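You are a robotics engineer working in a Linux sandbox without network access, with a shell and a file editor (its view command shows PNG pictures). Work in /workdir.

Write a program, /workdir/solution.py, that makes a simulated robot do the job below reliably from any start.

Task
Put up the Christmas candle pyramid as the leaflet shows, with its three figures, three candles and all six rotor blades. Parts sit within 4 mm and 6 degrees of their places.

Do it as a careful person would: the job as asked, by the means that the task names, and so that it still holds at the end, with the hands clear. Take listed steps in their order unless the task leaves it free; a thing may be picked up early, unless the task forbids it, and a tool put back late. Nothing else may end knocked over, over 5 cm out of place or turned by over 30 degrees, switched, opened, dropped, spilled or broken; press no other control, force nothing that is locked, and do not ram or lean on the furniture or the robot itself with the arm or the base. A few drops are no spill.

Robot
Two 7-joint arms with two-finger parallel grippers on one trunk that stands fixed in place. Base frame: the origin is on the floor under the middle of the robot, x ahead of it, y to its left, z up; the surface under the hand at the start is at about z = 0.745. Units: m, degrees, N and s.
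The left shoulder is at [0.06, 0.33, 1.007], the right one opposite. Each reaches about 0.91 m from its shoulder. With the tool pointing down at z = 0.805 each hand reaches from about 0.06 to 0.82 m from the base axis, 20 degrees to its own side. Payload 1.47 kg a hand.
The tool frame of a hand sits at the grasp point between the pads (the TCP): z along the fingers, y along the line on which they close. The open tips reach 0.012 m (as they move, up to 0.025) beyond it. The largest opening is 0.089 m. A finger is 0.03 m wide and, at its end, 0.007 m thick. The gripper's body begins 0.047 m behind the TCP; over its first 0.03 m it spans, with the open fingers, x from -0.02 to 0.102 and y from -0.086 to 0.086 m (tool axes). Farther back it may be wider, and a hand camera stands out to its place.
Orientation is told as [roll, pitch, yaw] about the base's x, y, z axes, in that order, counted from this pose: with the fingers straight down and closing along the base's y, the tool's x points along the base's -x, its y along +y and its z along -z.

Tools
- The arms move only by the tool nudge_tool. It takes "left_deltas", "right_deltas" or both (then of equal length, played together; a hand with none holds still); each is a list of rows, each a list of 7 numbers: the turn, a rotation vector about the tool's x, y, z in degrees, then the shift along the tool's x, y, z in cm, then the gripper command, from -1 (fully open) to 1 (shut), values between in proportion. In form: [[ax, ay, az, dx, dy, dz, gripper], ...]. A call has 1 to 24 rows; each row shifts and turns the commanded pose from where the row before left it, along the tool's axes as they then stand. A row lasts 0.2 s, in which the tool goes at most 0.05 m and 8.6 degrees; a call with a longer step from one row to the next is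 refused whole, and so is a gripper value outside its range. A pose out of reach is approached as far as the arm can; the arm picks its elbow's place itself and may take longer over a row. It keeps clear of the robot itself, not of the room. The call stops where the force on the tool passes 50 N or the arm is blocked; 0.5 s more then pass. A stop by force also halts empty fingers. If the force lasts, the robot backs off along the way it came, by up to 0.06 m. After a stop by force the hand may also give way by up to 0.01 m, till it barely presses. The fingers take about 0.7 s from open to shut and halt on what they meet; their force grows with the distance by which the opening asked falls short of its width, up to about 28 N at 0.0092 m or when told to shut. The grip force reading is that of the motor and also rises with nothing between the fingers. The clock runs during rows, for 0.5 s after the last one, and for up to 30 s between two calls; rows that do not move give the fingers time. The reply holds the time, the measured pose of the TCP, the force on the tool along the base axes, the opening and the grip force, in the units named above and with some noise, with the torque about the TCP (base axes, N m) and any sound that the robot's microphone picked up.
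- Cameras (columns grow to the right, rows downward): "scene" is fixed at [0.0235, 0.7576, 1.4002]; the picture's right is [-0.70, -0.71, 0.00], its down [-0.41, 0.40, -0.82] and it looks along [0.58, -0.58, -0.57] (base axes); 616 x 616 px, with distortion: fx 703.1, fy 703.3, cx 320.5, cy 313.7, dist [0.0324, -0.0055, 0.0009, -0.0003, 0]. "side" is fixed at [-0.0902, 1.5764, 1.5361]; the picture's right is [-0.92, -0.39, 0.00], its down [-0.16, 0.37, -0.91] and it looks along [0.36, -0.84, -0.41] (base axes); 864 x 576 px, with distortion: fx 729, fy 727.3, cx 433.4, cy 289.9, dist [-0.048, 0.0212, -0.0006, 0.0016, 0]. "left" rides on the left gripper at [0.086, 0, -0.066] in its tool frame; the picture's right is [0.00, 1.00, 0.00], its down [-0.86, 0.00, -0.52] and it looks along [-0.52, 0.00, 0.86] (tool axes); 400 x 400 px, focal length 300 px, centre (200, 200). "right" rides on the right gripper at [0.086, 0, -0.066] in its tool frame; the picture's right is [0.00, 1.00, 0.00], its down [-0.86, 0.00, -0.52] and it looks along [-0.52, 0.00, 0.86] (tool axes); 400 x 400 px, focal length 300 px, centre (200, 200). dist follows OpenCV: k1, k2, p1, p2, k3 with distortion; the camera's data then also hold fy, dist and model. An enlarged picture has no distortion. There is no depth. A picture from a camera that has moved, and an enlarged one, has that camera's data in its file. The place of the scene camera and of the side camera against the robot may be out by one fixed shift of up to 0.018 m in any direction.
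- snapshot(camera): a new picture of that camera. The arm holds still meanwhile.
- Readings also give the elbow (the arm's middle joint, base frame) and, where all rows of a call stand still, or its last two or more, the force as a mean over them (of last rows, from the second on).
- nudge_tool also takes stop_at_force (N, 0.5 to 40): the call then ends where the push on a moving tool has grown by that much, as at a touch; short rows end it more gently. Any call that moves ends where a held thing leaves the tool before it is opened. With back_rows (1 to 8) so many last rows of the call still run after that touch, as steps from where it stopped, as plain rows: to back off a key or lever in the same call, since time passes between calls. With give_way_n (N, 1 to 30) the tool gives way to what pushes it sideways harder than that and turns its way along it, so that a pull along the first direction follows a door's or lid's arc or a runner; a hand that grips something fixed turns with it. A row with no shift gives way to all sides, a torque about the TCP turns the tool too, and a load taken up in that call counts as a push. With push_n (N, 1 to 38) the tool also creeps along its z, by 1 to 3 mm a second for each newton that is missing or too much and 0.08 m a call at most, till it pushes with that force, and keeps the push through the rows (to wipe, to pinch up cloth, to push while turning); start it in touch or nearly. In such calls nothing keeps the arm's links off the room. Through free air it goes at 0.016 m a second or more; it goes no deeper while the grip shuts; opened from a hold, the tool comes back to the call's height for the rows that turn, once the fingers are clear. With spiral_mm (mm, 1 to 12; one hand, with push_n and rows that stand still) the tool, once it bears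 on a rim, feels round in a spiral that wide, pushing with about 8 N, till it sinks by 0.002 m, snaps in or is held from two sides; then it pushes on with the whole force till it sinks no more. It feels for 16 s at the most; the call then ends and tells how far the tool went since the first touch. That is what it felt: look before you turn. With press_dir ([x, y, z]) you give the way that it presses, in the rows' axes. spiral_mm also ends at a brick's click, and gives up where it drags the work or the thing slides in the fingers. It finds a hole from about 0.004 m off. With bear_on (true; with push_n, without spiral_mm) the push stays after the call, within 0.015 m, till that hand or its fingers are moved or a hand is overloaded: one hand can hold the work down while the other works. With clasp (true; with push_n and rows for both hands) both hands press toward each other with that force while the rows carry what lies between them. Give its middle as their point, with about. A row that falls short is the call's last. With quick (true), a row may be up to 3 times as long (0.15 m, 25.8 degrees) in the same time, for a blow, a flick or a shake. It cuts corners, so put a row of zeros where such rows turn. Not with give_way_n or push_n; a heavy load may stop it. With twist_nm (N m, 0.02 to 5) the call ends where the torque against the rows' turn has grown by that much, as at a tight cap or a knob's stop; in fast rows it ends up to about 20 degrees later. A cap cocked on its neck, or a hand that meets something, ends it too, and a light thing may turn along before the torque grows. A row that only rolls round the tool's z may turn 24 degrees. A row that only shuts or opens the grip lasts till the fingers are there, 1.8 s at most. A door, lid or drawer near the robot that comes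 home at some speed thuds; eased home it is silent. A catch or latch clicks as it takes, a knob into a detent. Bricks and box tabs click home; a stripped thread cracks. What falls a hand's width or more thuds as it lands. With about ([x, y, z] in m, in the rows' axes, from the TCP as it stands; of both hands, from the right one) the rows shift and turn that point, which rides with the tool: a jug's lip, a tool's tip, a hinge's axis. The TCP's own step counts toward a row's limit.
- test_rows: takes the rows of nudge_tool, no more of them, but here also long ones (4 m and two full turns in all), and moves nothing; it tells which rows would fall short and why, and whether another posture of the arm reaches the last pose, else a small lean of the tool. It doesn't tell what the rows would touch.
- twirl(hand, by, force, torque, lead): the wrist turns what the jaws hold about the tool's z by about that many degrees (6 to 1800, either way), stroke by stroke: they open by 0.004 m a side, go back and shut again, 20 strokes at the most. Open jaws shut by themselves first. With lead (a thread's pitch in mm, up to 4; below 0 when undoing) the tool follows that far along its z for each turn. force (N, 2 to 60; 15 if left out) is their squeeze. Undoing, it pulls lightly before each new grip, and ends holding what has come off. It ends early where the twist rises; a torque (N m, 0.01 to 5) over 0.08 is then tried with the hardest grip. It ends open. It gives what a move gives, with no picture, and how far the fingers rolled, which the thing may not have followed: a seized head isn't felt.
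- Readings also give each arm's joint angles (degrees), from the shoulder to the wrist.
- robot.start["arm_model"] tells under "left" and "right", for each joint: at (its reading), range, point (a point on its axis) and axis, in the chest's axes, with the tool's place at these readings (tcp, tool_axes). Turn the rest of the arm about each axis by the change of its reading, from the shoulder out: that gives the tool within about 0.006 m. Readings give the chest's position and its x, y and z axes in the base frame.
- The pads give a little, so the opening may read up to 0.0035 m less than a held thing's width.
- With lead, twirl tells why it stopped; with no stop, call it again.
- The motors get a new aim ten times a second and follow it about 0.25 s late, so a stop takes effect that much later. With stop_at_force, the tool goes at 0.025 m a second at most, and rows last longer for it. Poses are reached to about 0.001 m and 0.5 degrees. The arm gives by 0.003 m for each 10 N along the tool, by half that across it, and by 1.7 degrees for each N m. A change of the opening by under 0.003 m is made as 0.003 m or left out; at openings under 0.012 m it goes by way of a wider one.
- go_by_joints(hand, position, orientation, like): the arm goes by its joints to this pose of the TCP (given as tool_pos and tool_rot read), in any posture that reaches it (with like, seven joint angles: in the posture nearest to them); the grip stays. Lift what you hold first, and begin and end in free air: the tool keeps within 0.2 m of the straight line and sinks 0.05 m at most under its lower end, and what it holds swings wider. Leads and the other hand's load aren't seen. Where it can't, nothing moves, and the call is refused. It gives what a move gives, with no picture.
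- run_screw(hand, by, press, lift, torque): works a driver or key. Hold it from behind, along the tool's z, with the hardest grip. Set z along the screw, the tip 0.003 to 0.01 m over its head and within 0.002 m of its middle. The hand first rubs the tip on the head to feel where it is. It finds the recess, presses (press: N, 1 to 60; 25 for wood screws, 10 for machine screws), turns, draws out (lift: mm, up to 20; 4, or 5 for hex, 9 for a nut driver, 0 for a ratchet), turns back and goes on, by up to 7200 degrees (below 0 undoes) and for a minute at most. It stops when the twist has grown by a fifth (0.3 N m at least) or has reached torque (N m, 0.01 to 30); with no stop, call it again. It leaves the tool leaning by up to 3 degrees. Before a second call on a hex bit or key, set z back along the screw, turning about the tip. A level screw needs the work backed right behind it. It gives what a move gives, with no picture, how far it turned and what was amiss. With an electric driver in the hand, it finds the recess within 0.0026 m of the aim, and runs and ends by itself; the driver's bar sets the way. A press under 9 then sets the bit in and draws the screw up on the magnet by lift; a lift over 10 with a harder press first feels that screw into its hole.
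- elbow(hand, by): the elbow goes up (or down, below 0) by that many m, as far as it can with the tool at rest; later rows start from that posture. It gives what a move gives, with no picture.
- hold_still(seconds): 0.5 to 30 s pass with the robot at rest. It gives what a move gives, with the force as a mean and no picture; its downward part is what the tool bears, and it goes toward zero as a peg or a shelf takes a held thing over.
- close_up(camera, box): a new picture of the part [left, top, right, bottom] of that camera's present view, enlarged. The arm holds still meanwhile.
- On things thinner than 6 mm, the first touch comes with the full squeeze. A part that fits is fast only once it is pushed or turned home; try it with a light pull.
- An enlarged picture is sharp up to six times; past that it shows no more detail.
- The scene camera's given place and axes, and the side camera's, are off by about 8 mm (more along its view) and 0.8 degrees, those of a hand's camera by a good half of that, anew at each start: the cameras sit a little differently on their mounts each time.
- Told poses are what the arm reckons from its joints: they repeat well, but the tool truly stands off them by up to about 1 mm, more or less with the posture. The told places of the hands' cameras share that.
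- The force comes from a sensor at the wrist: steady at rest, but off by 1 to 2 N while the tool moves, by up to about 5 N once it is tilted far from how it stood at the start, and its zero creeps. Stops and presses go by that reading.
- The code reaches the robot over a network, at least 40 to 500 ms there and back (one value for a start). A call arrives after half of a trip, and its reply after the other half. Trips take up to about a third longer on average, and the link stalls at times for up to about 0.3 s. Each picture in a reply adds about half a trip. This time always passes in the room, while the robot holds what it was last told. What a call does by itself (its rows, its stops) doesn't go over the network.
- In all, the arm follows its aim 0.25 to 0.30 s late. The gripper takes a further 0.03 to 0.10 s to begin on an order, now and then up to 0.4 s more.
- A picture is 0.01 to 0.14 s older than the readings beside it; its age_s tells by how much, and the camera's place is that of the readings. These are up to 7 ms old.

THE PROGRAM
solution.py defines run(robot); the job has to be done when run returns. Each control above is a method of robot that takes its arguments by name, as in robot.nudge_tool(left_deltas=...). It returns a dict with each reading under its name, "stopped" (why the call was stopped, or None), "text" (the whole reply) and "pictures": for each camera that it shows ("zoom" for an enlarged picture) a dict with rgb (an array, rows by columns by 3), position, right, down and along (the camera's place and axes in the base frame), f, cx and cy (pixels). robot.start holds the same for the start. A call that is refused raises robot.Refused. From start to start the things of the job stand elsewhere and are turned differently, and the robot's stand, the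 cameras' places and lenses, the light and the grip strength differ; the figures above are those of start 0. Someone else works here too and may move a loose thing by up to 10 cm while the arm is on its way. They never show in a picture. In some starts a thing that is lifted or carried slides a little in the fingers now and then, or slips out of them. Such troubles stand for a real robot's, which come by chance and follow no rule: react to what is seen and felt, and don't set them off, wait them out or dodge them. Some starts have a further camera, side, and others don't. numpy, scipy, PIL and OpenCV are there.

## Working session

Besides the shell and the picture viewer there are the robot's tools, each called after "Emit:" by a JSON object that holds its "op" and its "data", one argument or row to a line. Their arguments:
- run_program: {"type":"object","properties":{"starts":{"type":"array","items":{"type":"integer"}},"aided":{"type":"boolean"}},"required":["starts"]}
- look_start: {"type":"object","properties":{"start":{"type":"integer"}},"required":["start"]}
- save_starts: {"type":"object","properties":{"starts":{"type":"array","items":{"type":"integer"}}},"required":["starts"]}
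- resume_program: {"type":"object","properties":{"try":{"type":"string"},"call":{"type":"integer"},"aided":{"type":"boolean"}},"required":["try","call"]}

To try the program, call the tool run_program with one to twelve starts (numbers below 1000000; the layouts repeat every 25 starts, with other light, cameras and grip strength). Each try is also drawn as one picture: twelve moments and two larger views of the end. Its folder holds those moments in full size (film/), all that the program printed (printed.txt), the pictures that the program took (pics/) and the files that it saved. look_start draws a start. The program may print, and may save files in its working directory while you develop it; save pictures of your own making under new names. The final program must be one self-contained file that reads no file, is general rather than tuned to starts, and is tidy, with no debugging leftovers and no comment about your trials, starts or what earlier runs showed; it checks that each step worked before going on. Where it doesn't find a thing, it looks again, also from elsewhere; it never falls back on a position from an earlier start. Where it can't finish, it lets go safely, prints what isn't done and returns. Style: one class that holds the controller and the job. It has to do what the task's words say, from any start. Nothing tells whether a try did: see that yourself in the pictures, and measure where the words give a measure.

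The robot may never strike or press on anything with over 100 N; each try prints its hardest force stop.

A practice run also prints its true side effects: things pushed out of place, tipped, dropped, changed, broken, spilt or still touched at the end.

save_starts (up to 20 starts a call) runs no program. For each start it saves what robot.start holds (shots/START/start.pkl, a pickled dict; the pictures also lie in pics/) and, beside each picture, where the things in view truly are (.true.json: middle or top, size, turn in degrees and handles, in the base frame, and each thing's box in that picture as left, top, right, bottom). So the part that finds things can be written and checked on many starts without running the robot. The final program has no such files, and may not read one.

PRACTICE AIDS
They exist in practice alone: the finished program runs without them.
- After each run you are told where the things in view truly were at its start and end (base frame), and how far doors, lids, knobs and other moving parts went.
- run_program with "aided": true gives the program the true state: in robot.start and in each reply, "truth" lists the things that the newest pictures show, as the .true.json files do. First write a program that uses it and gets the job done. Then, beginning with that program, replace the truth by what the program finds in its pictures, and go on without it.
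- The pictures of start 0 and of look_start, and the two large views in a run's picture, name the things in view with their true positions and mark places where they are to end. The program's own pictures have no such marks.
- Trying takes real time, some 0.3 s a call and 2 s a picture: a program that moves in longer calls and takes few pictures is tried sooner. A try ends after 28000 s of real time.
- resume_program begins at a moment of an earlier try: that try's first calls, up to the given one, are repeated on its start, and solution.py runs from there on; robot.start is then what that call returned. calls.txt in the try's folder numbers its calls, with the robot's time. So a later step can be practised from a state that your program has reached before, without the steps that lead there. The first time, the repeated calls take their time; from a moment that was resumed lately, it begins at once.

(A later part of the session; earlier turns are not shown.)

```bash
cd /workdir && sed -n 895,1239p src/e_job.py
```

```text
    def press_home(self, plan):
        """Pushes a gripped thing that is stuck part way down into its place."""
        hand, thing, place = plan.hand, plan.thing, self.seat_under(plan.thing)
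        thing.presses += 1
        self.slide(hand, -(place.off[2, 3] + 4 * MM) * thing.pose[:3, 2], MM, touch=8)
        self.let_go(hand, thing, plan.width)
        self.verify(hand, thing, place.holder, place.seat)

    def take(self, plan):
        """Looks closely at a thing, grips it and lifts it."""
        hand, thing = plan.hand, plan.thing
        if not self.inspect(plan):
            self.lose(thing)
            raise Setback(f"the {thing.kind} is not where it was")
        if self.note_if_seated(thing):
            return
        idle = self.grasp(plan)
        if self.seat_under(thing) and (thing.presses < 2 or thing.kind == "blade"):
            self.press_home(plan)
            return
        thing.gripped = inverse(self.tool(hand)) @ thing.pose
        thing.gripped[1, 3] -= apply(thing.gripped @ plan.grip, PADS[:3, 3])[1]
        thing.in_hand, thing.width, thing.stop, thing.origin = thing.gripped, plan.width, plan.stop, thing.pose
        thing.tries, self.held[hand] = 0, thing
        self.lift(hand, idle)

    def lift(self, hand, idle):
        """Lifts the gripped part; if it binds, so that the tray hangs on it, works it loose or sets it back."""
        load, start = self.held[hand], self.aim[hand]
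        most = 1.1 + 0.1 * min(load.failures, 3) + 0.7 * (load.kind == "turntable")
        for rise in (5 * MM, 5 * MM, LIFT - 10 * MM):
            lifted = self.slide(hand, rise * UP, 3 * MM, touch=15)
            for _ in range(5 if lifted and tilt(load.pose) < 30 else 0):
                if (idle - self.force(hand)) @ UP > most:
                    self.wriggle(hand)
            if not lifted or (idle - self.force(hand)) @ UP > most:
                self.glide(hand, start @ shift(0, 0, MM), 2 * MM, touch=4)
                self.release(hand)
                raise Setback(f"the {load.kind} is caught")

    def wriggle(self, hand):
        """Twists the held part to and fro about its own axis, as far as there is room for the hand."""
        load = self.held[hand]
        pose, step = self.aim[hand] @ load.in_hand, 2 if load.kind in KEYED else 10
        for steps in (1, 2, 1, 0, -1, -2, -1, 0):
            tool = pose @ turn("z", steps * step) @ inverse(load.in_hand)
            if not steps or clearance(carried(tool, whole_hand(load.width)), self.obstacles()) > 0:
                self.glide(hand, tool, touch=8)

    def release(self, hand):
        load = self.held[hand]
        load.pose, self.held[hand] = self.load_pose(hand), None
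        self.let_go(hand, load, load.width)

    def resting_places(self, load, attitude):
        """Sets of poses in which to leave a held part, from the best to the last resort."""
        yield [load.origin if load.stop is None else load.stop]
        for rise, way in product((0, 0.012, 0.025), (LYING.get(load.kind, np.eye(4)), attitude)):
            yield [shift(0, 0, rise) @ pose for pose in self.stopovers(load, way)]

    def put_down(self, hand):
        """Sets the held part on its stop-over, or else where it came from or on any free place."""
        load = self.held[hand]
        for poses in filter(None, self.resting_places(load, self.load_pose(hand))):
            choice = self.best_hold(hand, poses, np.zeros(len(poses)), LIFT)
            if choice is not None and self.reach(hand, shift(0, 0, LIFT) @ choice):
                if self.slide(hand, (0.008 - LIFT) * UP, 4 * MM, touch=4):
                    self.slide(hand, -0.011 * UP, MM, touch=3)
                missed_its_hole = poses[0] is load.origin and (self.tool(hand) - choice)[2, 3] > 4 * MM
                if not missed_its_hole:
                    break
                self.glide(hand, shift(0, 0, LIFT) @ choice, 4 * MM)
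        else:
            raise Setback(f"there is no place for the {load.kind}")
        self.release(hand)
        load.moves += 1
        if load.kind == "blade" and abs(load.pose[2, 0]) > 0.6:
            self.lose(load)

    def insert(self, hand, goal):
        """Feels the held part into its seat, where goal is its pose; False if it found no way in."""
        load, axis, across = self.held[hand], goal[:3, 2], self.tool(hand)[:3, 1]
        depth, spacing = SEATS[load.kind].depth, (1.1 if load.kind == "blade" else 2.0) * MM
        # The camera is less sure along its line of sight than across it, so most tries lie that way.
        ways = spacing * np.array([unit(np.cross(across, axis)), unit(across - (across @ axis) * axis)])
        spots = sorted(product(range(-4, 5), range(-2, 3)), key=lambda spot: spot[0] ** 2 + 3 * spot[1] ** 2)

        def offset():
            return (self.load_pose(hand) - goal)[:3, 3]

        rim = depth
        for spot in spots[:5 + 4 * load.tries]:
            self.slide(hand, (rim + 2.5 * MM - offset() @ axis) * axis, 2 * MM, touch=4)
            miss = offset() - (offset() @ axis) * axis - spot @ ways
            if norm(miss) > 0.3 * MM:
                self.slide(hand, -0.85 * miss)
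            self.slide(hand, -(offset() @ axis + 5 * MM) * axis, MM, touch=3.5)
            if offset() @ axis < rim - depth / 2:
                self.slide(hand, -(max(offset() @ axis, 0) + 5 * MM) * axis, MM, touch=7)
                return True
            rim = np.clip(offset() @ axis, rim, depth + 2 * MM)
        self.slide(hand, (SEATS[load.kind].free + 0.015 - offset() @ axis) * axis, 3 * MM)
        return False

    def choose_seat(self, hand):
        """The pose on its holder for the held part; None if the grip allows none."""
        load = self.held[hand]
        holder, seats, extras = self.seat_costs(load.kind)
        tool = self.best_hold(hand, [holder.pose @ seat for seat in seats], extras, SEATS[load.kind].free + 0.02)
        return None if tool is None else inverse(holder.pose) @ tool @ load.in_hand

    def place(self, hand, seat):
        """Brings the held part to its place, looking on the way, sets it in and checks it."""
        load = self.held[hand]
        holder, free = self.all_of(SEATS[load.kind].holder)[0], SEATS[load.kind].free
        pegs = self.all_of("pillar") if load.kind == "yoke" else []

        def hover(height):
            return holder.pose @ seat @ shift(0, 0, free + height) @ inverse(load.in_hand)

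        def mouth(radius):
            ring = around(66, 10, 3) if pegs else around(radius, free / MM, 8)
            return (holder.pose @ seat @ np.array(ring))[:, :3, 3]

        def outline():
            return apply(self.load_pose(hand), thinned(load.shape.skin, load.shape.radius / 4))

        self.move(hand, self.outlook(hand, hover(0.035), mouth(8), [holder, *pegs], hover(0.01), (0, -25, 25)))
        views = [self.picture(hand)]
        if not self.locate_holder(holder, views):
            self.find_plinth()
            if load.tries and holder.parent:
                self.check_assembly()
            raise Setback(f"the {holder.kind} is not where it was")
        grip_view = self.picture(hand, outline(), 30)
        if not self.check_grip(grip_view) or load.tries:
            views += self.side_views(hand, np.vstack([outline(), mouth(12)]))
            if not self.measure_grip([grip_view, *views[1:]]) and load.failures < 3:
                raise Setback(f"the {load.kind} can't be made out in the fingers")
        seat = self.choose_seat(hand)
        if seat is None:
            raise Setback(f"the {load.kind} can't be set in with this grip")
        self.move(hand, self.outlook(hand, hover(0.012), mouth(8), [holder, *pegs], self.tool(hand)))
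        views.append(self.picture(hand, mouth(30)))
        if self.locate(holder, views, PLAY[holder.kind], pegs) < SEEN:
            self.find_plinth()
            raise Setback(f"the {holder.kind} can't be made out")
        self.move(hand, hover(0.007))
        views.append(self.picture(hand, np.vstack([mouth(15), outline()])))
        self.check_grip(views[-1])
        self.locate(holder, views, np.multiply(PLAY[holder.kind], 0.5), pegs)
        self.glide(hand, hover(0.004), 2 * MM, touch=4)
        if not self.insert(hand, holder.pose @ seat):
            raise Setback(f"the {load.kind} did not go in")
        self.release(hand)
        self.verify(hand, load, holder, seat)

    def verify(self, hand, thing, holder, seat):
        """Checks that a thing has stayed in its place."""
        thing.pose = holder.pose @ seat
        shown = [thing, holder] if thing.kind == "blade" else [thing]
        view = self.picture(hand, np.vstack([apply(part.pose, part.shape.skin) for part in shown]))
        if thing.kind == "blade":
            thing.parent, thing.seat, thing.pose = holder, seat, thing.pose @ DROOP
            if not (self.locate_holder(holder, [view]) and self.is_home(thing, [view])):
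                self.check_rotor()
        elif not self.is_home(thing, [view]):
            self.look_again(thing)

    def is_home(self, thing, views, slack=0.0):
        """Whether the views show a thing that was set in its place all the way in."""
        pose, support = fit([(view, thing.shape, np.eye(4)) for view in views], thing.pose, (0.7, 0.7, 2.5, 3, 3, 3),
                            thing.pose, self.surroundings(thing))
        before, thing.pose, thing.parent = (thing.pose, thing.parent), pose, None
        if support > SEEN and self.note_if_seated(thing, slack):
            return True
        thing.pose, thing.parent = before
        return False

    def look_again(self, thing):
        """Measures a thing anew from two sides."""
        middle = apply(thing.pose, thing.shape.middle)
        views = self.survey([(middle, 0.16 + thing.shape.radius, 20, side) for side in (35, -35)])
        if thing.parent and thing.parent.kind in ("turntable", "hub"):
            self.locate_holder(thing.parent, views)
        if self.locate(thing, views, (2.5, 2.5, 2.5, 5, 5, 5)) < SEEN:
            self.lose(thing)
            self.shaken = True
            raise Setback(f"the {thing.kind} is not where it should be")
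        if not self.children(thing):
            thing.parent = None
            self.note_if_seated(thing)

    # ------------------------------------------------------------ the job

    def get_ready(self):
        """Raises the hands and checks their cameras."""
        for hand in HANDS:
            self.slide(hand, max(0, 1.08 - self.tool(hand)[2, 3]) * UP, 0.04)
        for hand, outward in (("right", -1), ("left", 1)):
            self.clear_for(hand)
            results = []
            for side in (10, 25, -5, 40):
                if not results or results[-1][1] < 0.68:
                    self.go_to(hand, [shift(0.58, outward * 0.2, 1.05) @ leaning(-outward * side, 48)])
                    results.append(self.calibrate(hand))
            self.mount_error[hand] = max(results, key=lambda result: result[1])[0]

    def deliver(self, hand):
        """Sets the held part in if it is due and the grip allows it, else puts it down."""
        load = self.busy_with = self.held[hand]
        seat = self.choose_seat(hand) if load.stop is None and load.tries < 3 and load.kind in self.due() else None
        try:
            if seat is None:
                load.failures += load.stop is None
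                self.put_down(hand)
            else:
                self.place(hand, seat)
        finally:
            load.tries += 1

    def line_up(self, blade):
        """Turns the rotor if that makes a blade easier to set in; tells whether it did."""
        hub = self.all_of("hub")[0]
        angle = int(np.clip(self.best_spin(hub, blade), -90, 90)) if blade.spins < 4 else 0
        plan = angle and self.plan_spin(hub, angle)
        if plan:
            blade.spins += 1
            self.spin(plan, angle)
        return bool(plan)

    def fetch(self, loose):
        """Takes one of the parts that are due: awkward ones first, while there is a choice of places."""
        loose.sort(key=lambda thing: (self.is_covered(thing), thing.failures // 2, -round(tilt(thing.pose) / 20)))
        for thing in loose:
            self.busy_with = thing
            if thing.kind == "blade" and not self.seat_under(thing) and self.line_up(thing):
                return
            plan = self.plan(thing)
            if plan:
                self.take(plan)
                return
        thing = self.busy_with = loose[0]
        self.look_again(thing)
        if not thing.parent and not self.plan(thing):
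            self.shove(thing)
        raise Setback(f"no grip suited the {thing.kind} as it lay")

    def check_rotor(self):
        """Looks over the rotor, and closely at any blade that seems amiss."""
        hub = self.all_of("hub")[0]
        views = self.survey([(hub.pose[:3, 3], 0.33, 20, side) for side in (35, -35)])
        if not self.locate_holder(hub, views):
            self.look_again(hub)
        for blade in self.children(hub):
            known = blade.pose
            if self.is_home(blade, views, 2.5 * MM):
                blade.pose = known
            else:
                self.look_again(blade)

    def check_assembly(self):
        """Looks over all that has been put up, and closely at any part that should show but doesn't."""
        plinth = self.all_of("plinth")[0]
        views = self.survey([(plinth.pose[:3, 3] + 0.05 * UP, 0.36, 35, side) for side in (40, -40)])
        self.locate(plinth, views, PLAY["plinth"])
        for holder in self.all_of("turntable"):
            if holder.parent:
                self.locate_holder(holder, views)
        for part in self.family(plinth)[1:]:
            if part.kind == "hub":
                self.check_rotor()
            elif part.kind != "blade" and self.shows(views, part, 120):
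                sights = [(view, part.shape, np.eye(4)) for view in views]
                if fit(sights, part.pose, (1.5, 1.5, 1.5, 2, 2, 2), others=self.surroundings(part))[1] < 0.7 * SEEN:
                    self.look_again(part)

    def advance(self):
        """Takes the next step of the job."""
        holding, self.busy_with = [hand for hand in HANDS if self.held[hand]], None
        loose = [thing for thing in self.all_of(*self.due()) if not thing.parent]
        can_go_on = loose and not self.clues and not set(self.missing()) & set(FIXTURES)
        if holding:
            self.deliver(holding[0])
        elif self.missing() and not (can_go_on and self.vain_searches >= 2):
            self.search()
        elif loose and self.shaken and self.children(self.all_of("plinth")[0]):
            self.shaken = False
            self.check_assembly()
        elif loose:
            self.fetch(loose)
        else:
            self.final_checks += 1
            if self.final_checks <= 2:
                self.check_assembly()
            self.finished = not self.due()

    def recover(self):
        """After a setback: counts it against the thing in hand, and lifts the hands out of tight spots."""
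        if self.busy_with:
            self.busy_with.failures += 1
        for hand in HANDS:
            if self.room(hand, self.joints(hand)[None])[0] < 5 * MM:
                self.slide(hand, 0.02 * UP, 4 * MM, touch=5)

    def build(self):
        setbacks = 0
        for _ in range(250):
            if self.finished or setbacks >= 40 or self.vain_searches >= 5:
                break
            try:
                self.advance()
            except (Setback, self.robot.Refused) as setback:
                print(f"Setback: {setback}.")
                setbacks += 1
                with suppress(Setback):
                    self.recover()

    def leave(self):
        """Lets go of whatever is still held, and takes the hands clear."""
        for hand in HANDS:
            with suppress(Setback):
                if self.held[hand]:
                    self.put_down(hand)
            with suppress(Setback):
                if self.held[hand]:
                    self.slide(hand, (TABLE - self.tool(hand)[2, 3]) * UP, 4 * MM, touch=3)
                    self.release(hand)
        for hand in HANDS:
            with suppress(Setback):
                self.park(hand)

    def run(self):
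        try:
            with suppress(Setback):
                self.get_ready()
            self.build()
        finally:
            self.leave()
            undone = [f"{self.to_do(kind)} x {kind}" for kinds in ORDER for kind in kinds if self.to_do(kind)]
            print("Not done: " + ", ".join(undone) if undone else "The pyramid is up.")


def run(robot):
    PyramidBuilder(robot).run()
```

```bash
cd /workdir && cat src/b_parts.py && cat tmp/m1.py | head -80 && cat tmp/pk.py tmp/pk2.py | head -80
```

```text
# ---------------------------------------------------------------- the kit (mm; z is up as each part ends)

def turned(outline, colour, pose=np.eye(4), spacing=MM):
    """A turned solid from the (radius, height) corners of its outside."""
    return lathe([(0, outline[0][1]), *outline, (0, outline[-1][1])], colour, pose, spacing)


def around(radius, height, count, first=0):
    return [turn("z", first + 360 * i / count) @ shift(radius * MM, 0, height * MM) for i in range(count)]


def tray(racks):
    rims = [(-135, -131, -130, 130), (131, 135, -130, 130), (-135, 135, -130, -126), (-135, 135, 126, 130)]
    return body([prism(box(-134, 134, -129, 129), 0, 6, "blue", spacing=3 * MM),
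                 *[prism(box(*rim), 5, 9.5, "pale", spacing=2 * MM) for rim in rims],
                 *[prism(box(*rack[:4]), 5, rack[4], "pale", spacing=2 * MM) for rack in racks]])


FIGURE_FOOT = turned([(2.2, 0), (3, 0.8), (3, 8), (9, 8.01), (9, 11)], "pale")
SHAPES = {
    "plinth": body(
        [turned([(94.9, 0), (94.9, 16)], "dark", spacing=2 * MM),
         turned([(11, 15), (11, 18), (4, 18.01), (4, 25.8), (2.8, 27)], "brass", spacing=0.6 * MM),
         *[turned([(15, 15), (15, 18), (9.6, 18.01), (9.6, 31), (8.4, 31), (7.3, 29.8), (7.3, 18)], "brass", place,
                  0.6 * MM) for place in around(77, 0, 3)]],
        [turned([(4.2, 4), (4.2, 15.1), (5.1, 16), (5.11, 17)], "", place, 0.6 * MM)
         for place in around(66, 0, 3, 60)]),
    "turntable": body(
        [turned([(48, 0), (48, 11), (11, 11.01), (11, 34), (6.4, 34), (5.2, 32.8), (5.2, 14)], "pale")],
        [turned([(3.25, 2), (3.25, 10.2), (4.1, 11), (4.11, 12)], "", place, 0.5 * MM) for place in around(32, 0, 3)]),
    "fir": body([FIGURE_FOOT, turned([(3.6, 10), (3.6, 16.1), (13.45, 16.11), (7, 28.8), (12, 28.81), (7, 41.5),
                                      (9.15, 41.51), (0.8, 60)], "green")]),
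    "snowman": body([FIGURE_FOOT,
                     turned([(6, 10.8), (10, 13), (11.95, 16.3), (11.95, 25.8), (10.4, 28.8), (6.5, 31.3), (6.5, 34),
                             (9, 36.4), (9, 43), (7.3, 45.8), (5, 47)], "white"),
                     turned([(6.8, 31.2), (8.4, 32.5), (6.8, 33.9)], "red"),
                     turned([(9.45, 46.7), (9.45, 48.2), (5.9, 48.21), (6.45, 58)], "black")]),
    "candle": body([turned([(6.2, 0), (7, 0.8), (7, 51.8), (4, 54.8)], "red"),
                    turned([(0.7, 54), (0.7, 60.5)], "white")]),
    "pillar": body([turned([(3.1, 0), (4, 0.9), (4, 10), (7, 10.01), (7, 23), (5, 25.8), (7, 29.5), (5.4, 33.5),
                            (6.6, 51), (7, 72), (5.4, 94), (7, 98), (5, 101.7), (7, 104.5), (7, 117), (4, 117.01),
                            (4, 126.1), (3.1, 127)], "pale")]),
    "shaft": body([turned([(4, 0), (5, 1), (5, 111.5), (4.3, 112.2)], "dark"),
                   turned([(2.5, 111), (2.5, 122.2), (1.3, 123.4)], "steel", spacing=0.5 * MM)]),
    "yoke": body([turned([(15, 0), (15, 8)], "dark"),
                  *[turned([(11, 0), (11, 8)], "dark", end) for end in around(66, 0, 3)],
                  *[prism(box(9, 61, -7.8, 7.8), 0, 8, "dark", arm) for arm in around(0, 0, 3)]],
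                 [turned([(radius - 0.9, -1), (radius, 0), (radius, 8), (radius - 0.9, 9)], "", place, 0.6 * MM)
                  for radius, place in [(5.9, np.eye(4))] + [(4.5, end) for end in around(66, 0, 3)]]),
    "hub": body([turned([(28, 0), (28, 14), (6, 14.01), (4.9, 26), (7.9, 30), (7.9, 37), (2, 47)], "red")],
                [prism(box(-4.2, 4.2, -2.75, 2.75), -14, 0, "", slot, 0.5 * MM) for slot in around(18, 14, 6)]),
    "blade": body([prism(rounded([(24, -10.1), (96, -23.1), (96, 23.1), (24, 10.1)], [3, 12.2, 12.2, 3]), -1.05, 1.05,
                         "pale", shift(0, 0, 5.2 * MM) @ turn("x", 32)),
                   prism(box(-4.5, 29.5, -4.4, 4.4), 0, 10.3, "pale", spacing=0.5 * MM),
                   prism(box(-3.95, 3.95, -2.4, 2.4), -11, 0.5, "pale", spacing=0.5 * MM)]),
    "frame tray": tray([(85, 115.5, -116, 116, 18)]),
    "blade tray": tray([(-117.6, -89.7, -120, 120, 15.5), (-49.6, 114.4, 96.2, 121.8, 20),
                        (-49.6, 114.4, -26.3, -1.3, 20)]),
    "leaflet": body([prism(box(0, 2, -210.5, 210.5), 0, 313, "white", shift(0, 0, 3 * MM) @ turn("y", 29.5), 3 * MM)]),
}
def main(b):
    b.run()
import glob,re,sys
for f in sorted(glob.glob('runs/0[2-9]*/trace.txt')):
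    kind=None
    if f<'runs/'+sys.argv[1]: continue
    for l in open(f):
        if 'TAKE' in l: kind=l.split('TAKE')[1].split()[0]; take=l.split('TAKE')[1].strip()
        if '  insert ' in l: d=' '.join(l.split('insert')[1].split()[:2]); seat=l.split('seat')[1].split()[:6]
        if 'inserted' in l: ok=l.split('inserted')[1].split()[0]
        if 'pecks' in l and kind=='blade':
            p=eval(l.split('pecks')[1]); print(f[5:16],l.split()[0][1:],d,'yaw',seat[5],ok,len(p),p[-2:])
import glob,re,sys,collections,numpy as np
from scipy.spatial.transform import Rotation as R
st=collections.defaultdict(list)
for f in sorted(glob.glob('runs/0[2-9]*/trace.txt')):
    kind=None; nb=0
    if f<'runs/'+sys.argv[1]: continue
    for l in open(f):
        if 'TAKE' in l: kind=l.split('TAKE')[1].split()[0]; first=True
        if '  insert ' in l:
            m=re.search(r'az(-?\d+) lean(\d+)( camlow)? seat (.*) from',l); az,lean=np.radians([int(m[1]),int(m[2])]); s=list(map(float,m[4].split()))
            z=R.from_euler('xyz',s[3:],degrees=True).inv().apply([np.sin(lean)*np.cos(az),np.sin(lean)*np.sin(az),-np.cos(lean)])
            p=np.degrees(np.arctan2(-z[0],-z[2])); low=bool(m[3]); hubtilt=s[4]
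        if 'inserted' in l: ok=l.split('inserted')[1].split()[0]=='True'
        if 'pecks' in l and kind=='blade':
            pk=eval(l.split('pecks')[1])
            if first: st[(int(round((p-5)/10)*10+5),low,'high' if hubtilt<-2.5 else 'other')].append(len(pk)-1 if ok else 'X')
            first=False
for k in sorted(st): print(k,''.join(map(str,st[k])))
```

Emit:
{"op": "run_program", "data": {
  "starts": [112,113,114,115],
  "aided": false
}}

```text
start 112: the program ran to its end; ended at 1718 s after 976 calls; force stops 0; side effects: none; picture: runs/041_start112/film.png
truly, at the start (base frame, m): pyramid plinth middle [0.688, 0.093, 0.76], turned -76.0 degrees; turntable middle [0.608, 0.303, 0.768], turned -90.0 degrees; wooden snowman middle [0.46, 0.016, 0.756], turned 63.0 degrees; wooden fir middle [0.445, -0.311, 0.757], turned 107.0 degrees; wooden fir middle [0.556, -0.36, 0.756], turned 0.0 degrees; slim red candle middle [0.475, -0.091, 0.78], turned -45.0 degrees; turned pillar middle [0.7, 0.465, 0.815], turned -90.0 degrees; slim red candle middle [0.496, -0.155, 0.778], turned -90.0 degrees; turned pillar middle [0.7, 0.405, 0.815], turned -90.0 degrees; slim red candle middle [0.475, -0.234, 0.78], turned -105.0 degrees; turned pillar middle [0.7, 0.345, 0.815], turned -90.0 degrees; pyramid shaft middle [0.7, 0.285, 0.812], turned -90.0 degrees; three-armed yoke middle [0.555, 0.423, 0.755], turned -90.0 degrees; rotor hub middle [0.512, 0.295, 0.774], turned -90.0 degrees; rotor blade middle [0.698, -0.113, 0.767], turned -90.0 degrees; rotor blade middle [0.743, -0.31, 0.752], turned -104.0 degrees
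truly, at the end (base frame, m): pyramid plinth middle [0.688, 0.093, 0.76], turned -76.0 degrees; turntable middle [0.688, 0.092, 0.78], turned -119.0 degrees; wooden snowman middle [0.716, 0.109, 0.795], turned 87.0 degrees; wooden fir middle [0.66, 0.108, 0.796], turned -77.0 degrees; wooden fir middle [0.689, 0.06, 0.796], turned -135.0 degrees; slim red candle middle [0.614, 0.074, 0.79], turned -42.0 degrees; turned pillar middle [0.753, 0.109, 0.813], turned -121.0 degrees; slim red candle middle [0.709, 0.167, 0.79], turned -91.0 degrees; turned pillar middle [0.642, 0.14, 0.813], turned -91.0 degrees; slim red candle middle [0.742, 0.037, 0.79], turned -77.0 degrees; turned pillar middle [0.67, 0.029, 0.814], turned -105.0 degrees; pyramid shaft middle [0.688, 0.092, 0.838], turned -102.0 degrees; three-armed yoke middle [0.684, 0.076, 0.87], turned 164.0 degrees; rotor hub middle [0.688, 0.092, 0.912], turned -177.0 degrees; rotor blade middle [0.659, 0.035, 0.903], turned -118.0 degrees; rotor blade middle [0.723, 0.038, 0.904], turned -58.0 degrees
Setback: the fingers did not close on the turntable.
Setback: the turntable is not where it was.
Setback: the right arm found no free way.
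Setback: the fingers did not close on the blade.
Setback: the blade slipped out of the fingers.
The pyramid is up.

start 113: the program ran to its end; ended at 1390 s after 891 calls; force stops 0; side effects: none; picture: runs/041_start113/film.png
truly, at the start (base frame, m): pyramid plinth middle [0.593, 0.15, 0.76], turned -77.0 degrees; turntable middle [0.674, 0.352, 0.768], turned -88.0 degrees; wooden snowman middle [0.546, -0.063, 0.781], turned -90.0 degrees; wooden fir middle [0.588, -0.025, 0.769], turned 146.0 degrees; wooden fir middle [0.729, -0.245, 0.781], turned -105.0 degrees; slim red candle middle [0.527, 0.013, 0.772], turned 92.0 degrees; turned pillar middle [0.761, 0.516, 0.815], turned -88.0 degrees; slim red candle middle [0.506, -0.037, 0.772], turned -116.0 degrees; turned pillar middle [0.762, 0.456, 0.815], turned -88.0 degrees; slim red candle middle [0.685, -0.267, 0.772], turned -27.0 degrees; turned pillar middle [0.764, 0.396, 0.815], turned -88.0 degrees; pyramid shaft middle [0.766, 0.336, 0.812], turned -88.0 degrees; three-armed yoke middle [0.616, 0.47, 0.755], turned -88.0 degrees; rotor hub middle [0.578, 0.341, 0.774], turned -88.0 degrees; rotor blade middle [0.748, -0.063, 0.767], turned -90.0 degrees; rotor blade middle [0.846, -0.125, 0.752], turned -35.0 degrees
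truly, at the end (base frame, m): pyramid plinth middle [0.593, 0.15, 0.76], turned -77.0 degrees; turntable middle [0.593, 0.15, 0.78], turned -93.0 degrees; wooden snowman middle [0.611, 0.176, 0.795], turned 43.0 degrees; wooden fir middle [0.608, 0.121, 0.796], turned -109.0 degrees; wooden fir middle [0.562, 0.152, 0.796], turned -107.0 degrees; slim red candle middle [0.615, 0.223, 0.79], turned 32.0 degrees; turned pillar middle [0.574, 0.087, 0.814], turned -91.0 degrees; slim red candle middle [0.647, 0.093, 0.79], turned -30.0 degrees; turned pillar middle [0.657, 0.165, 0.814], turned -91.0 degrees; slim red candle middle [0.518, 0.131, 0.79], turned -40.0 degrees; turned pillar middle [0.547, 0.198, 0.814], turned -31.0 degrees; pyramid shaft middle [0.593, 0.149, 0.838], turned -90.0 degrees; three-armed yoke middle [0.609, 0.153, 0.87], turned -76.0 degrees; rotor hub middle [0.593, 0.149, 0.912], turned -91.0 degrees; rotor blade middle [0.591, 0.085, 0.903], turned -91.0 degrees; rotor blade middle [0.649, 0.18, 0.904], turned 29.0 degrees
Setback: the fir did not go in.
Setback: the blade did not go in.
The pyramid is up.

start 114: the program ran to its end; ended at 1832 s after 973 calls; force stops 0; side effects: none; picture: runs/041_start114/film.png
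truly, at the start (base frame, m): pyramid plinth middle [0.556, 0.062, 0.76], turned -6.0 degrees; turntable middle [0.621, 0.254, 0.768], turned -89.0 degrees; wooden snowman middle [0.496, -0.163, 0.781], turned -90.0 degrees; wooden fir middle [0.43, -0.228, 0.756], turned 90.0 degrees; wooden fir middle [0.496, -0.328, 0.782], turned -90.0 degrees; slim red candle middle [0.456, -0.108, 0.772], turned -126.0 degrees; turned pillar middle [0.711, 0.417, 0.815], turned -89.0 degrees; slim red candle middle [0.673, -0.183, 0.778], turned 75.0 degrees; turned pillar middle [0.712, 0.358, 0.815], turned -89.0 degrees; slim red candle middle [0.602, -0.363, 0.772], turned 143.0 degrees; turned pillar middle [0.713, 0.298, 0.815], turned -89.0 degrees; pyramid shaft middle [0.714, 0.238, 0.812], turned -89.0 degrees; three-armed yoke middle [0.566, 0.373, 0.755], turned -89.0 degrees; rotor hub middle [0.525, 0.245, 0.774], turned -89.0 degrees; rotor blade middle [0.742, -0.161, 0.76], turned 113.0 degrees; rotor blade middle [0.698, -0.285, 0.767], turned -90.0 degrees
truly, at the end (base frame, m): pyramid plinth middle [0.556, 0.062, 0.76], turned -6.0 degrees; turntable middle [0.556, 0.062, 0.78], turned -94.0 degrees; wooden snowman middle [0.57, 0.034, 0.795], turned -95.0 degrees; wooden fir middle [0.574, 0.089, 0.796], turned 71.0 degrees; wooden fir middle [0.524, 0.064, 0.796], turned 165.0 degrees; slim red candle middle [0.626, 0.094, 0.79], turned -128.0 degrees; turned pillar middle [0.61, 0.024, 0.813], turned -95.0 degrees; slim red candle middle [0.549, -0.015, 0.79], turned 156.0 degrees; turned pillar middle [0.562, 0.128, 0.814], turned -95.0 degrees; slim red candle middle [0.494, 0.107, 0.79], turned -166.0 degrees; turned pillar middle [0.496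, 0.034, 0.814], turned -95.0 degrees; pyramid shaft middle [0.556, 0.062, 0.838], turned -54.0 degrees; three-armed yoke middle [0.57, 0.052, 0.87], turned -126.0 degrees; rotor hub middle [0.557, 0.062, 0.912], turned -54.0 degrees; rotor blade middle [0.582, 0.121, 0.904], turned 67.0 degrees; rotor blade middle [0.594, 0.01, 0.903], turned -54.0 degrees
Setback: the pillar did not go in.
Setback: the blade lies otherwise than it seemed.
Setback: the blade lies otherwise than it seemed.
Setback: the blade lies otherwise than it seemed.
Setback: no grip suited the blade as it lay.
The pyramid is up.

start 115: the program ran to its end; ended at 1267 s after 804 calls; force stops 0; side effects: none; picture: runs/041_start115/film.png
truly, at the start (base frame, m): pyramid plinth middle [0.596, -0.083, 0.76], turned 0.0 degrees; turntable middle [0.629, 0.142, 0.768], turned -89.0 degrees; wooden snowman middle [0.496, -0.263, 0.781], turned -90.0 degrees; wooden fir middle [0.496, -0.346, 0.782], turned -90.0 degrees; wooden fir middle [0.489, -0.465, 0.775], turned -169.0 degrees; slim red candle middle [0.496, -0.222, 0.778], turned -90.0 degrees; turned pillar middle [0.718, 0.306, 0.815], turned -89.0 degrees; slim red candle middle [0.496, -0.304, 0.778], turned -90.0 degrees; turned pillar middle [0.719, 0.246, 0.815], turned -89.0 degrees; slim red candle middle [0.496, -0.387, 0.778], turned -90.0 degrees; turned pillar middle [0.72, 0.186, 0.815], turned -89.0 degrees; pyramid shaft middle [0.722, 0.126, 0.812], turned -89.0 degrees; three-armed yoke middle [0.573, 0.261, 0.755], turned -89.0 degrees; rotor hub middle [0.534, 0.132, 0.774], turned -89.0 degrees; rotor blade middle [0.747, -0.248, 0.755], turned -176.0 degrees; rotor blade middle [0.709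, -0.434, 0.758], turned 108.0 degrees
truly, at the end (base frame, m): pyramid plinth middle [0.596, -0.083, 0.76], turned 0.0 degrees; turntable middle [0.597, -0.083, 0.78], turned -124.0 degrees; wooden snowman middle [0.625, -0.069, 0.795], turned 11.0 degrees; wooden fir middle [0.595, -0.116, 0.796], turned -111.0 degrees; wooden fir middle [0.57, -0.065, 0.796], turned -113.0 degrees; slim red candle middle [0.662, -0.044, 0.79], turned 30.0 degrees; turned pillar middle [0.596, -0.017, 0.814], turned -105.0 degrees; slim red candle middle [0.53, -0.045, 0.79], turned -90.0 degrees; turned pillar middle [0.539, -0.116, 0.813], turned -105.0 degrees; slim red candle middle [0.597, -0.16, 0.79], turned -60.0 degrees; turned pillar middle [0.653, -0.116, 0.814], turned -105.0 degrees; pyramid shaft middle [0.597, -0.084, 0.838], turned -137.0 degrees; three-armed yoke middle [0.611, -0.091, 0.87], turned -120.0 degrees; rotor hub middle [0.597, -0.084, 0.912], turned -128.0 degrees; rotor blade middle [0.533, -0.075, 0.904], turned 172.0 degrees; rotor blade middle [0.66, -0.093, 0.903], turned -8.0 degrees
The pyramid is up.
```

```bash
cd /workdir && cat tmp/last.py && python3 tmp/last.py 041_start112 041_start113 041_start114 041_start115
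```

```text
import sys,glob,cv2,numpy as np
rows=[]
for r in sys.argv[1:]:
    fs=sorted(glob.glob(f'/workdir/runs/{r}/pics/*.png')+glob.glob(f'/workdir/runs/{r}/pics/*.jpg'),key=lambda f:int(f.split('/')[-1].split('_')[0]))[-4:]
    ims=[cv2.resize(cv2.imread(f),(400,400)) for f in fs]
    cv2.putText(ims[0],r,(4,18),0,0.6,(255,255,255),2); rows.append(np.hstack(ims))
cv2.imwrite('/workdir/tmp/a.png',np.vstack(rows))
```

View /workdir/tmp/a.png

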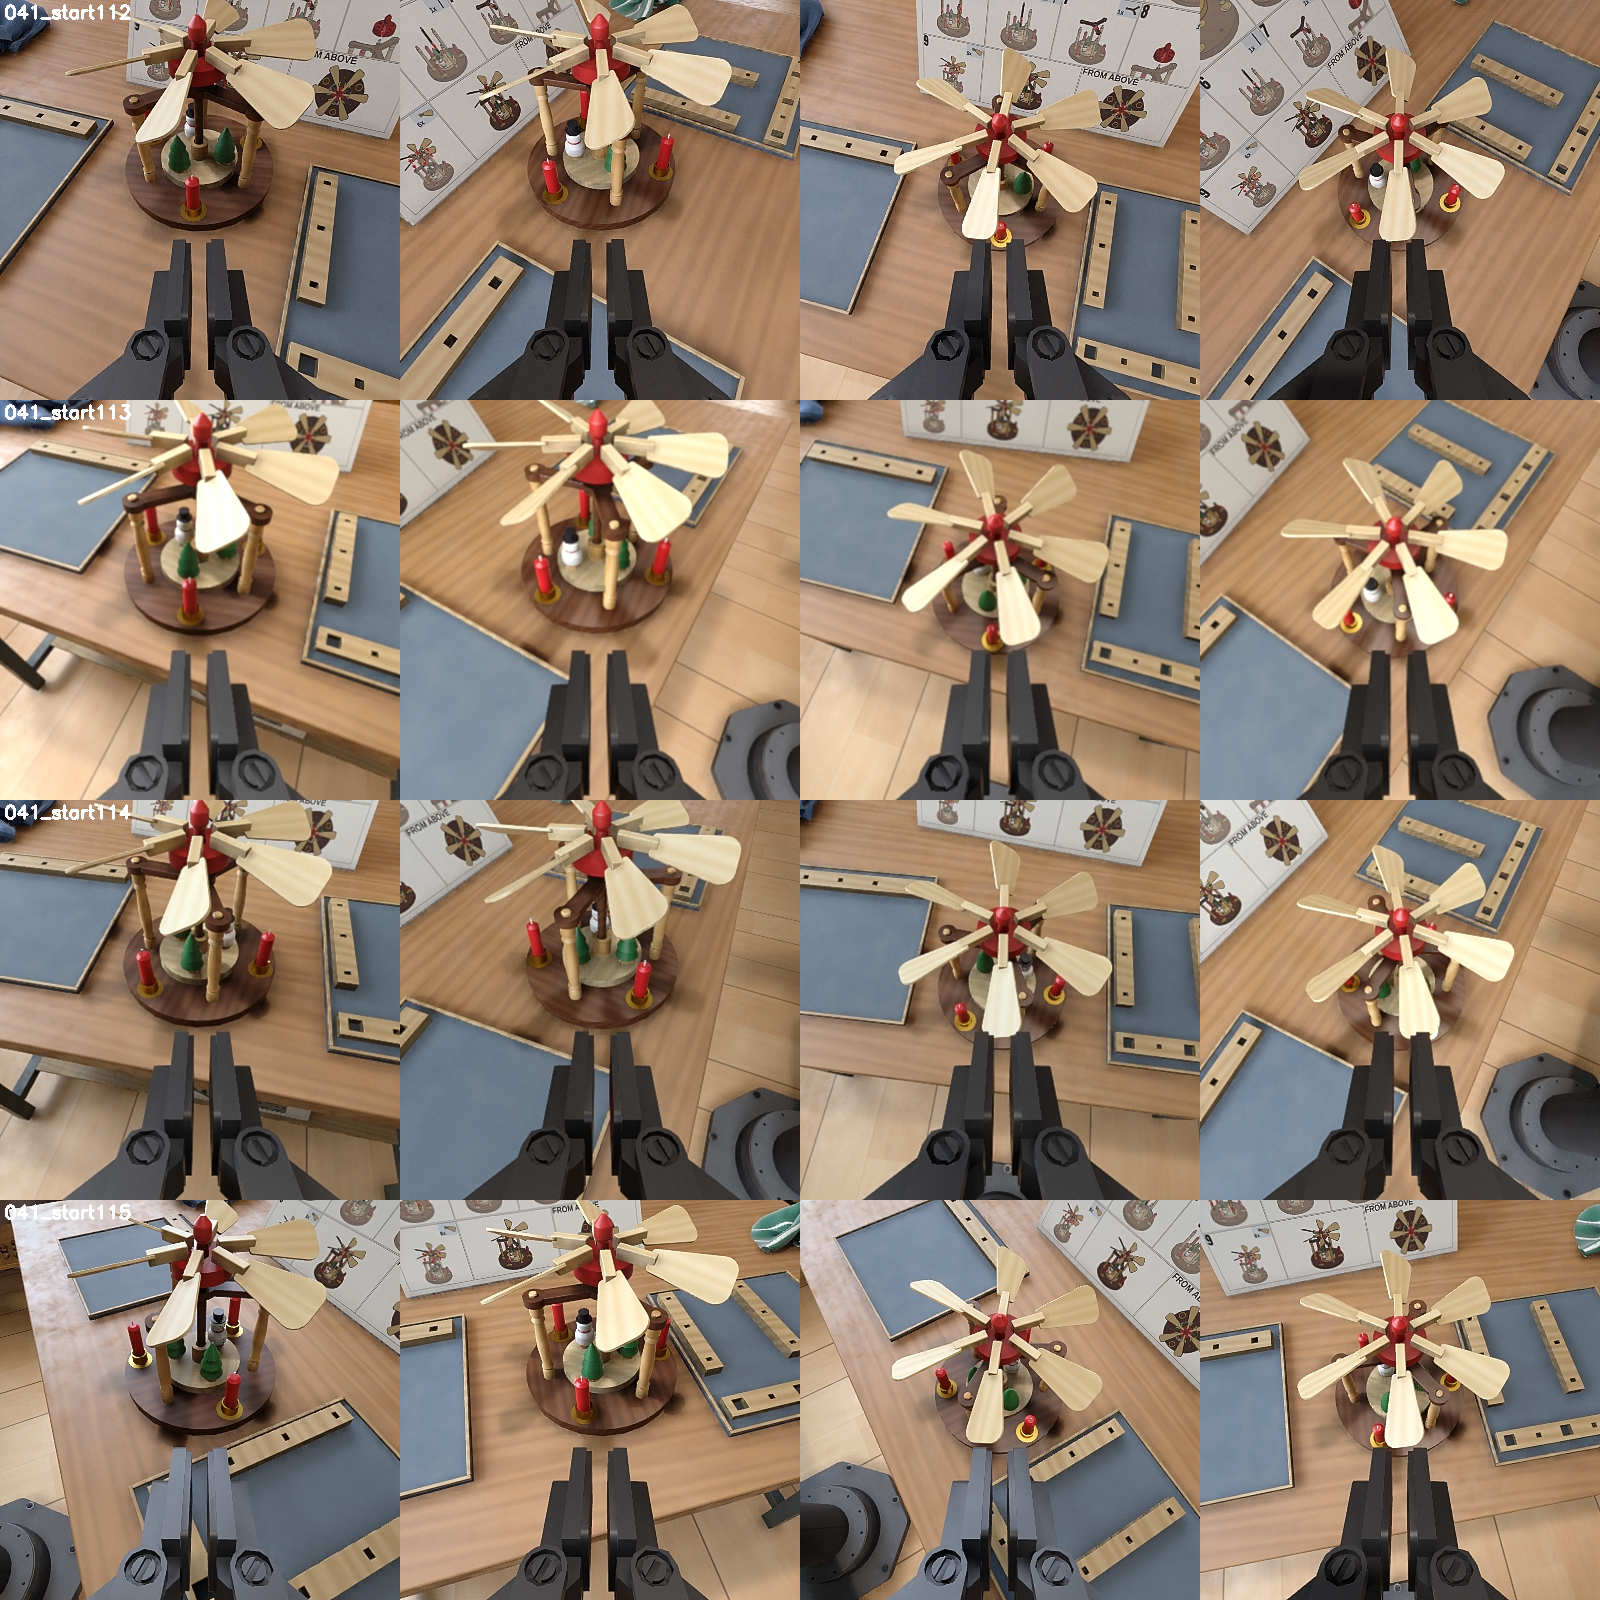

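```bash
cd /workdir && nproc && uptime && ps -eo pid,user,pcpu,etime,cmd --sort=-pcpu | head -6; df -h /workdir | tail -1
```

```text
2
 00:17:40 up 18:44,  0 users,  load average: 0.05, 0.15, 0.24
  PID USER     %CPU     ELAPSED CMD
   51 root      0.6    18:44:57 [kswapd0]
22101 root      0.5    01:29:55 [kdamond.0]
    1 root      0.5    18:44:57 /process_api --firecracker-init --addr 0.0.0.0:2024 --max-ws-buffer-size 32768 --block-local-connections --log-vsock-port 5002 --control-vsock-port 5001 --listen-vsock-port 2024 --tcp-readiness-only --auth-required
  354 root      0.0    18:44:56 [kworker/1:1H-kblockd]
/dev/vda        252G  7.0G   75G   9% /
```

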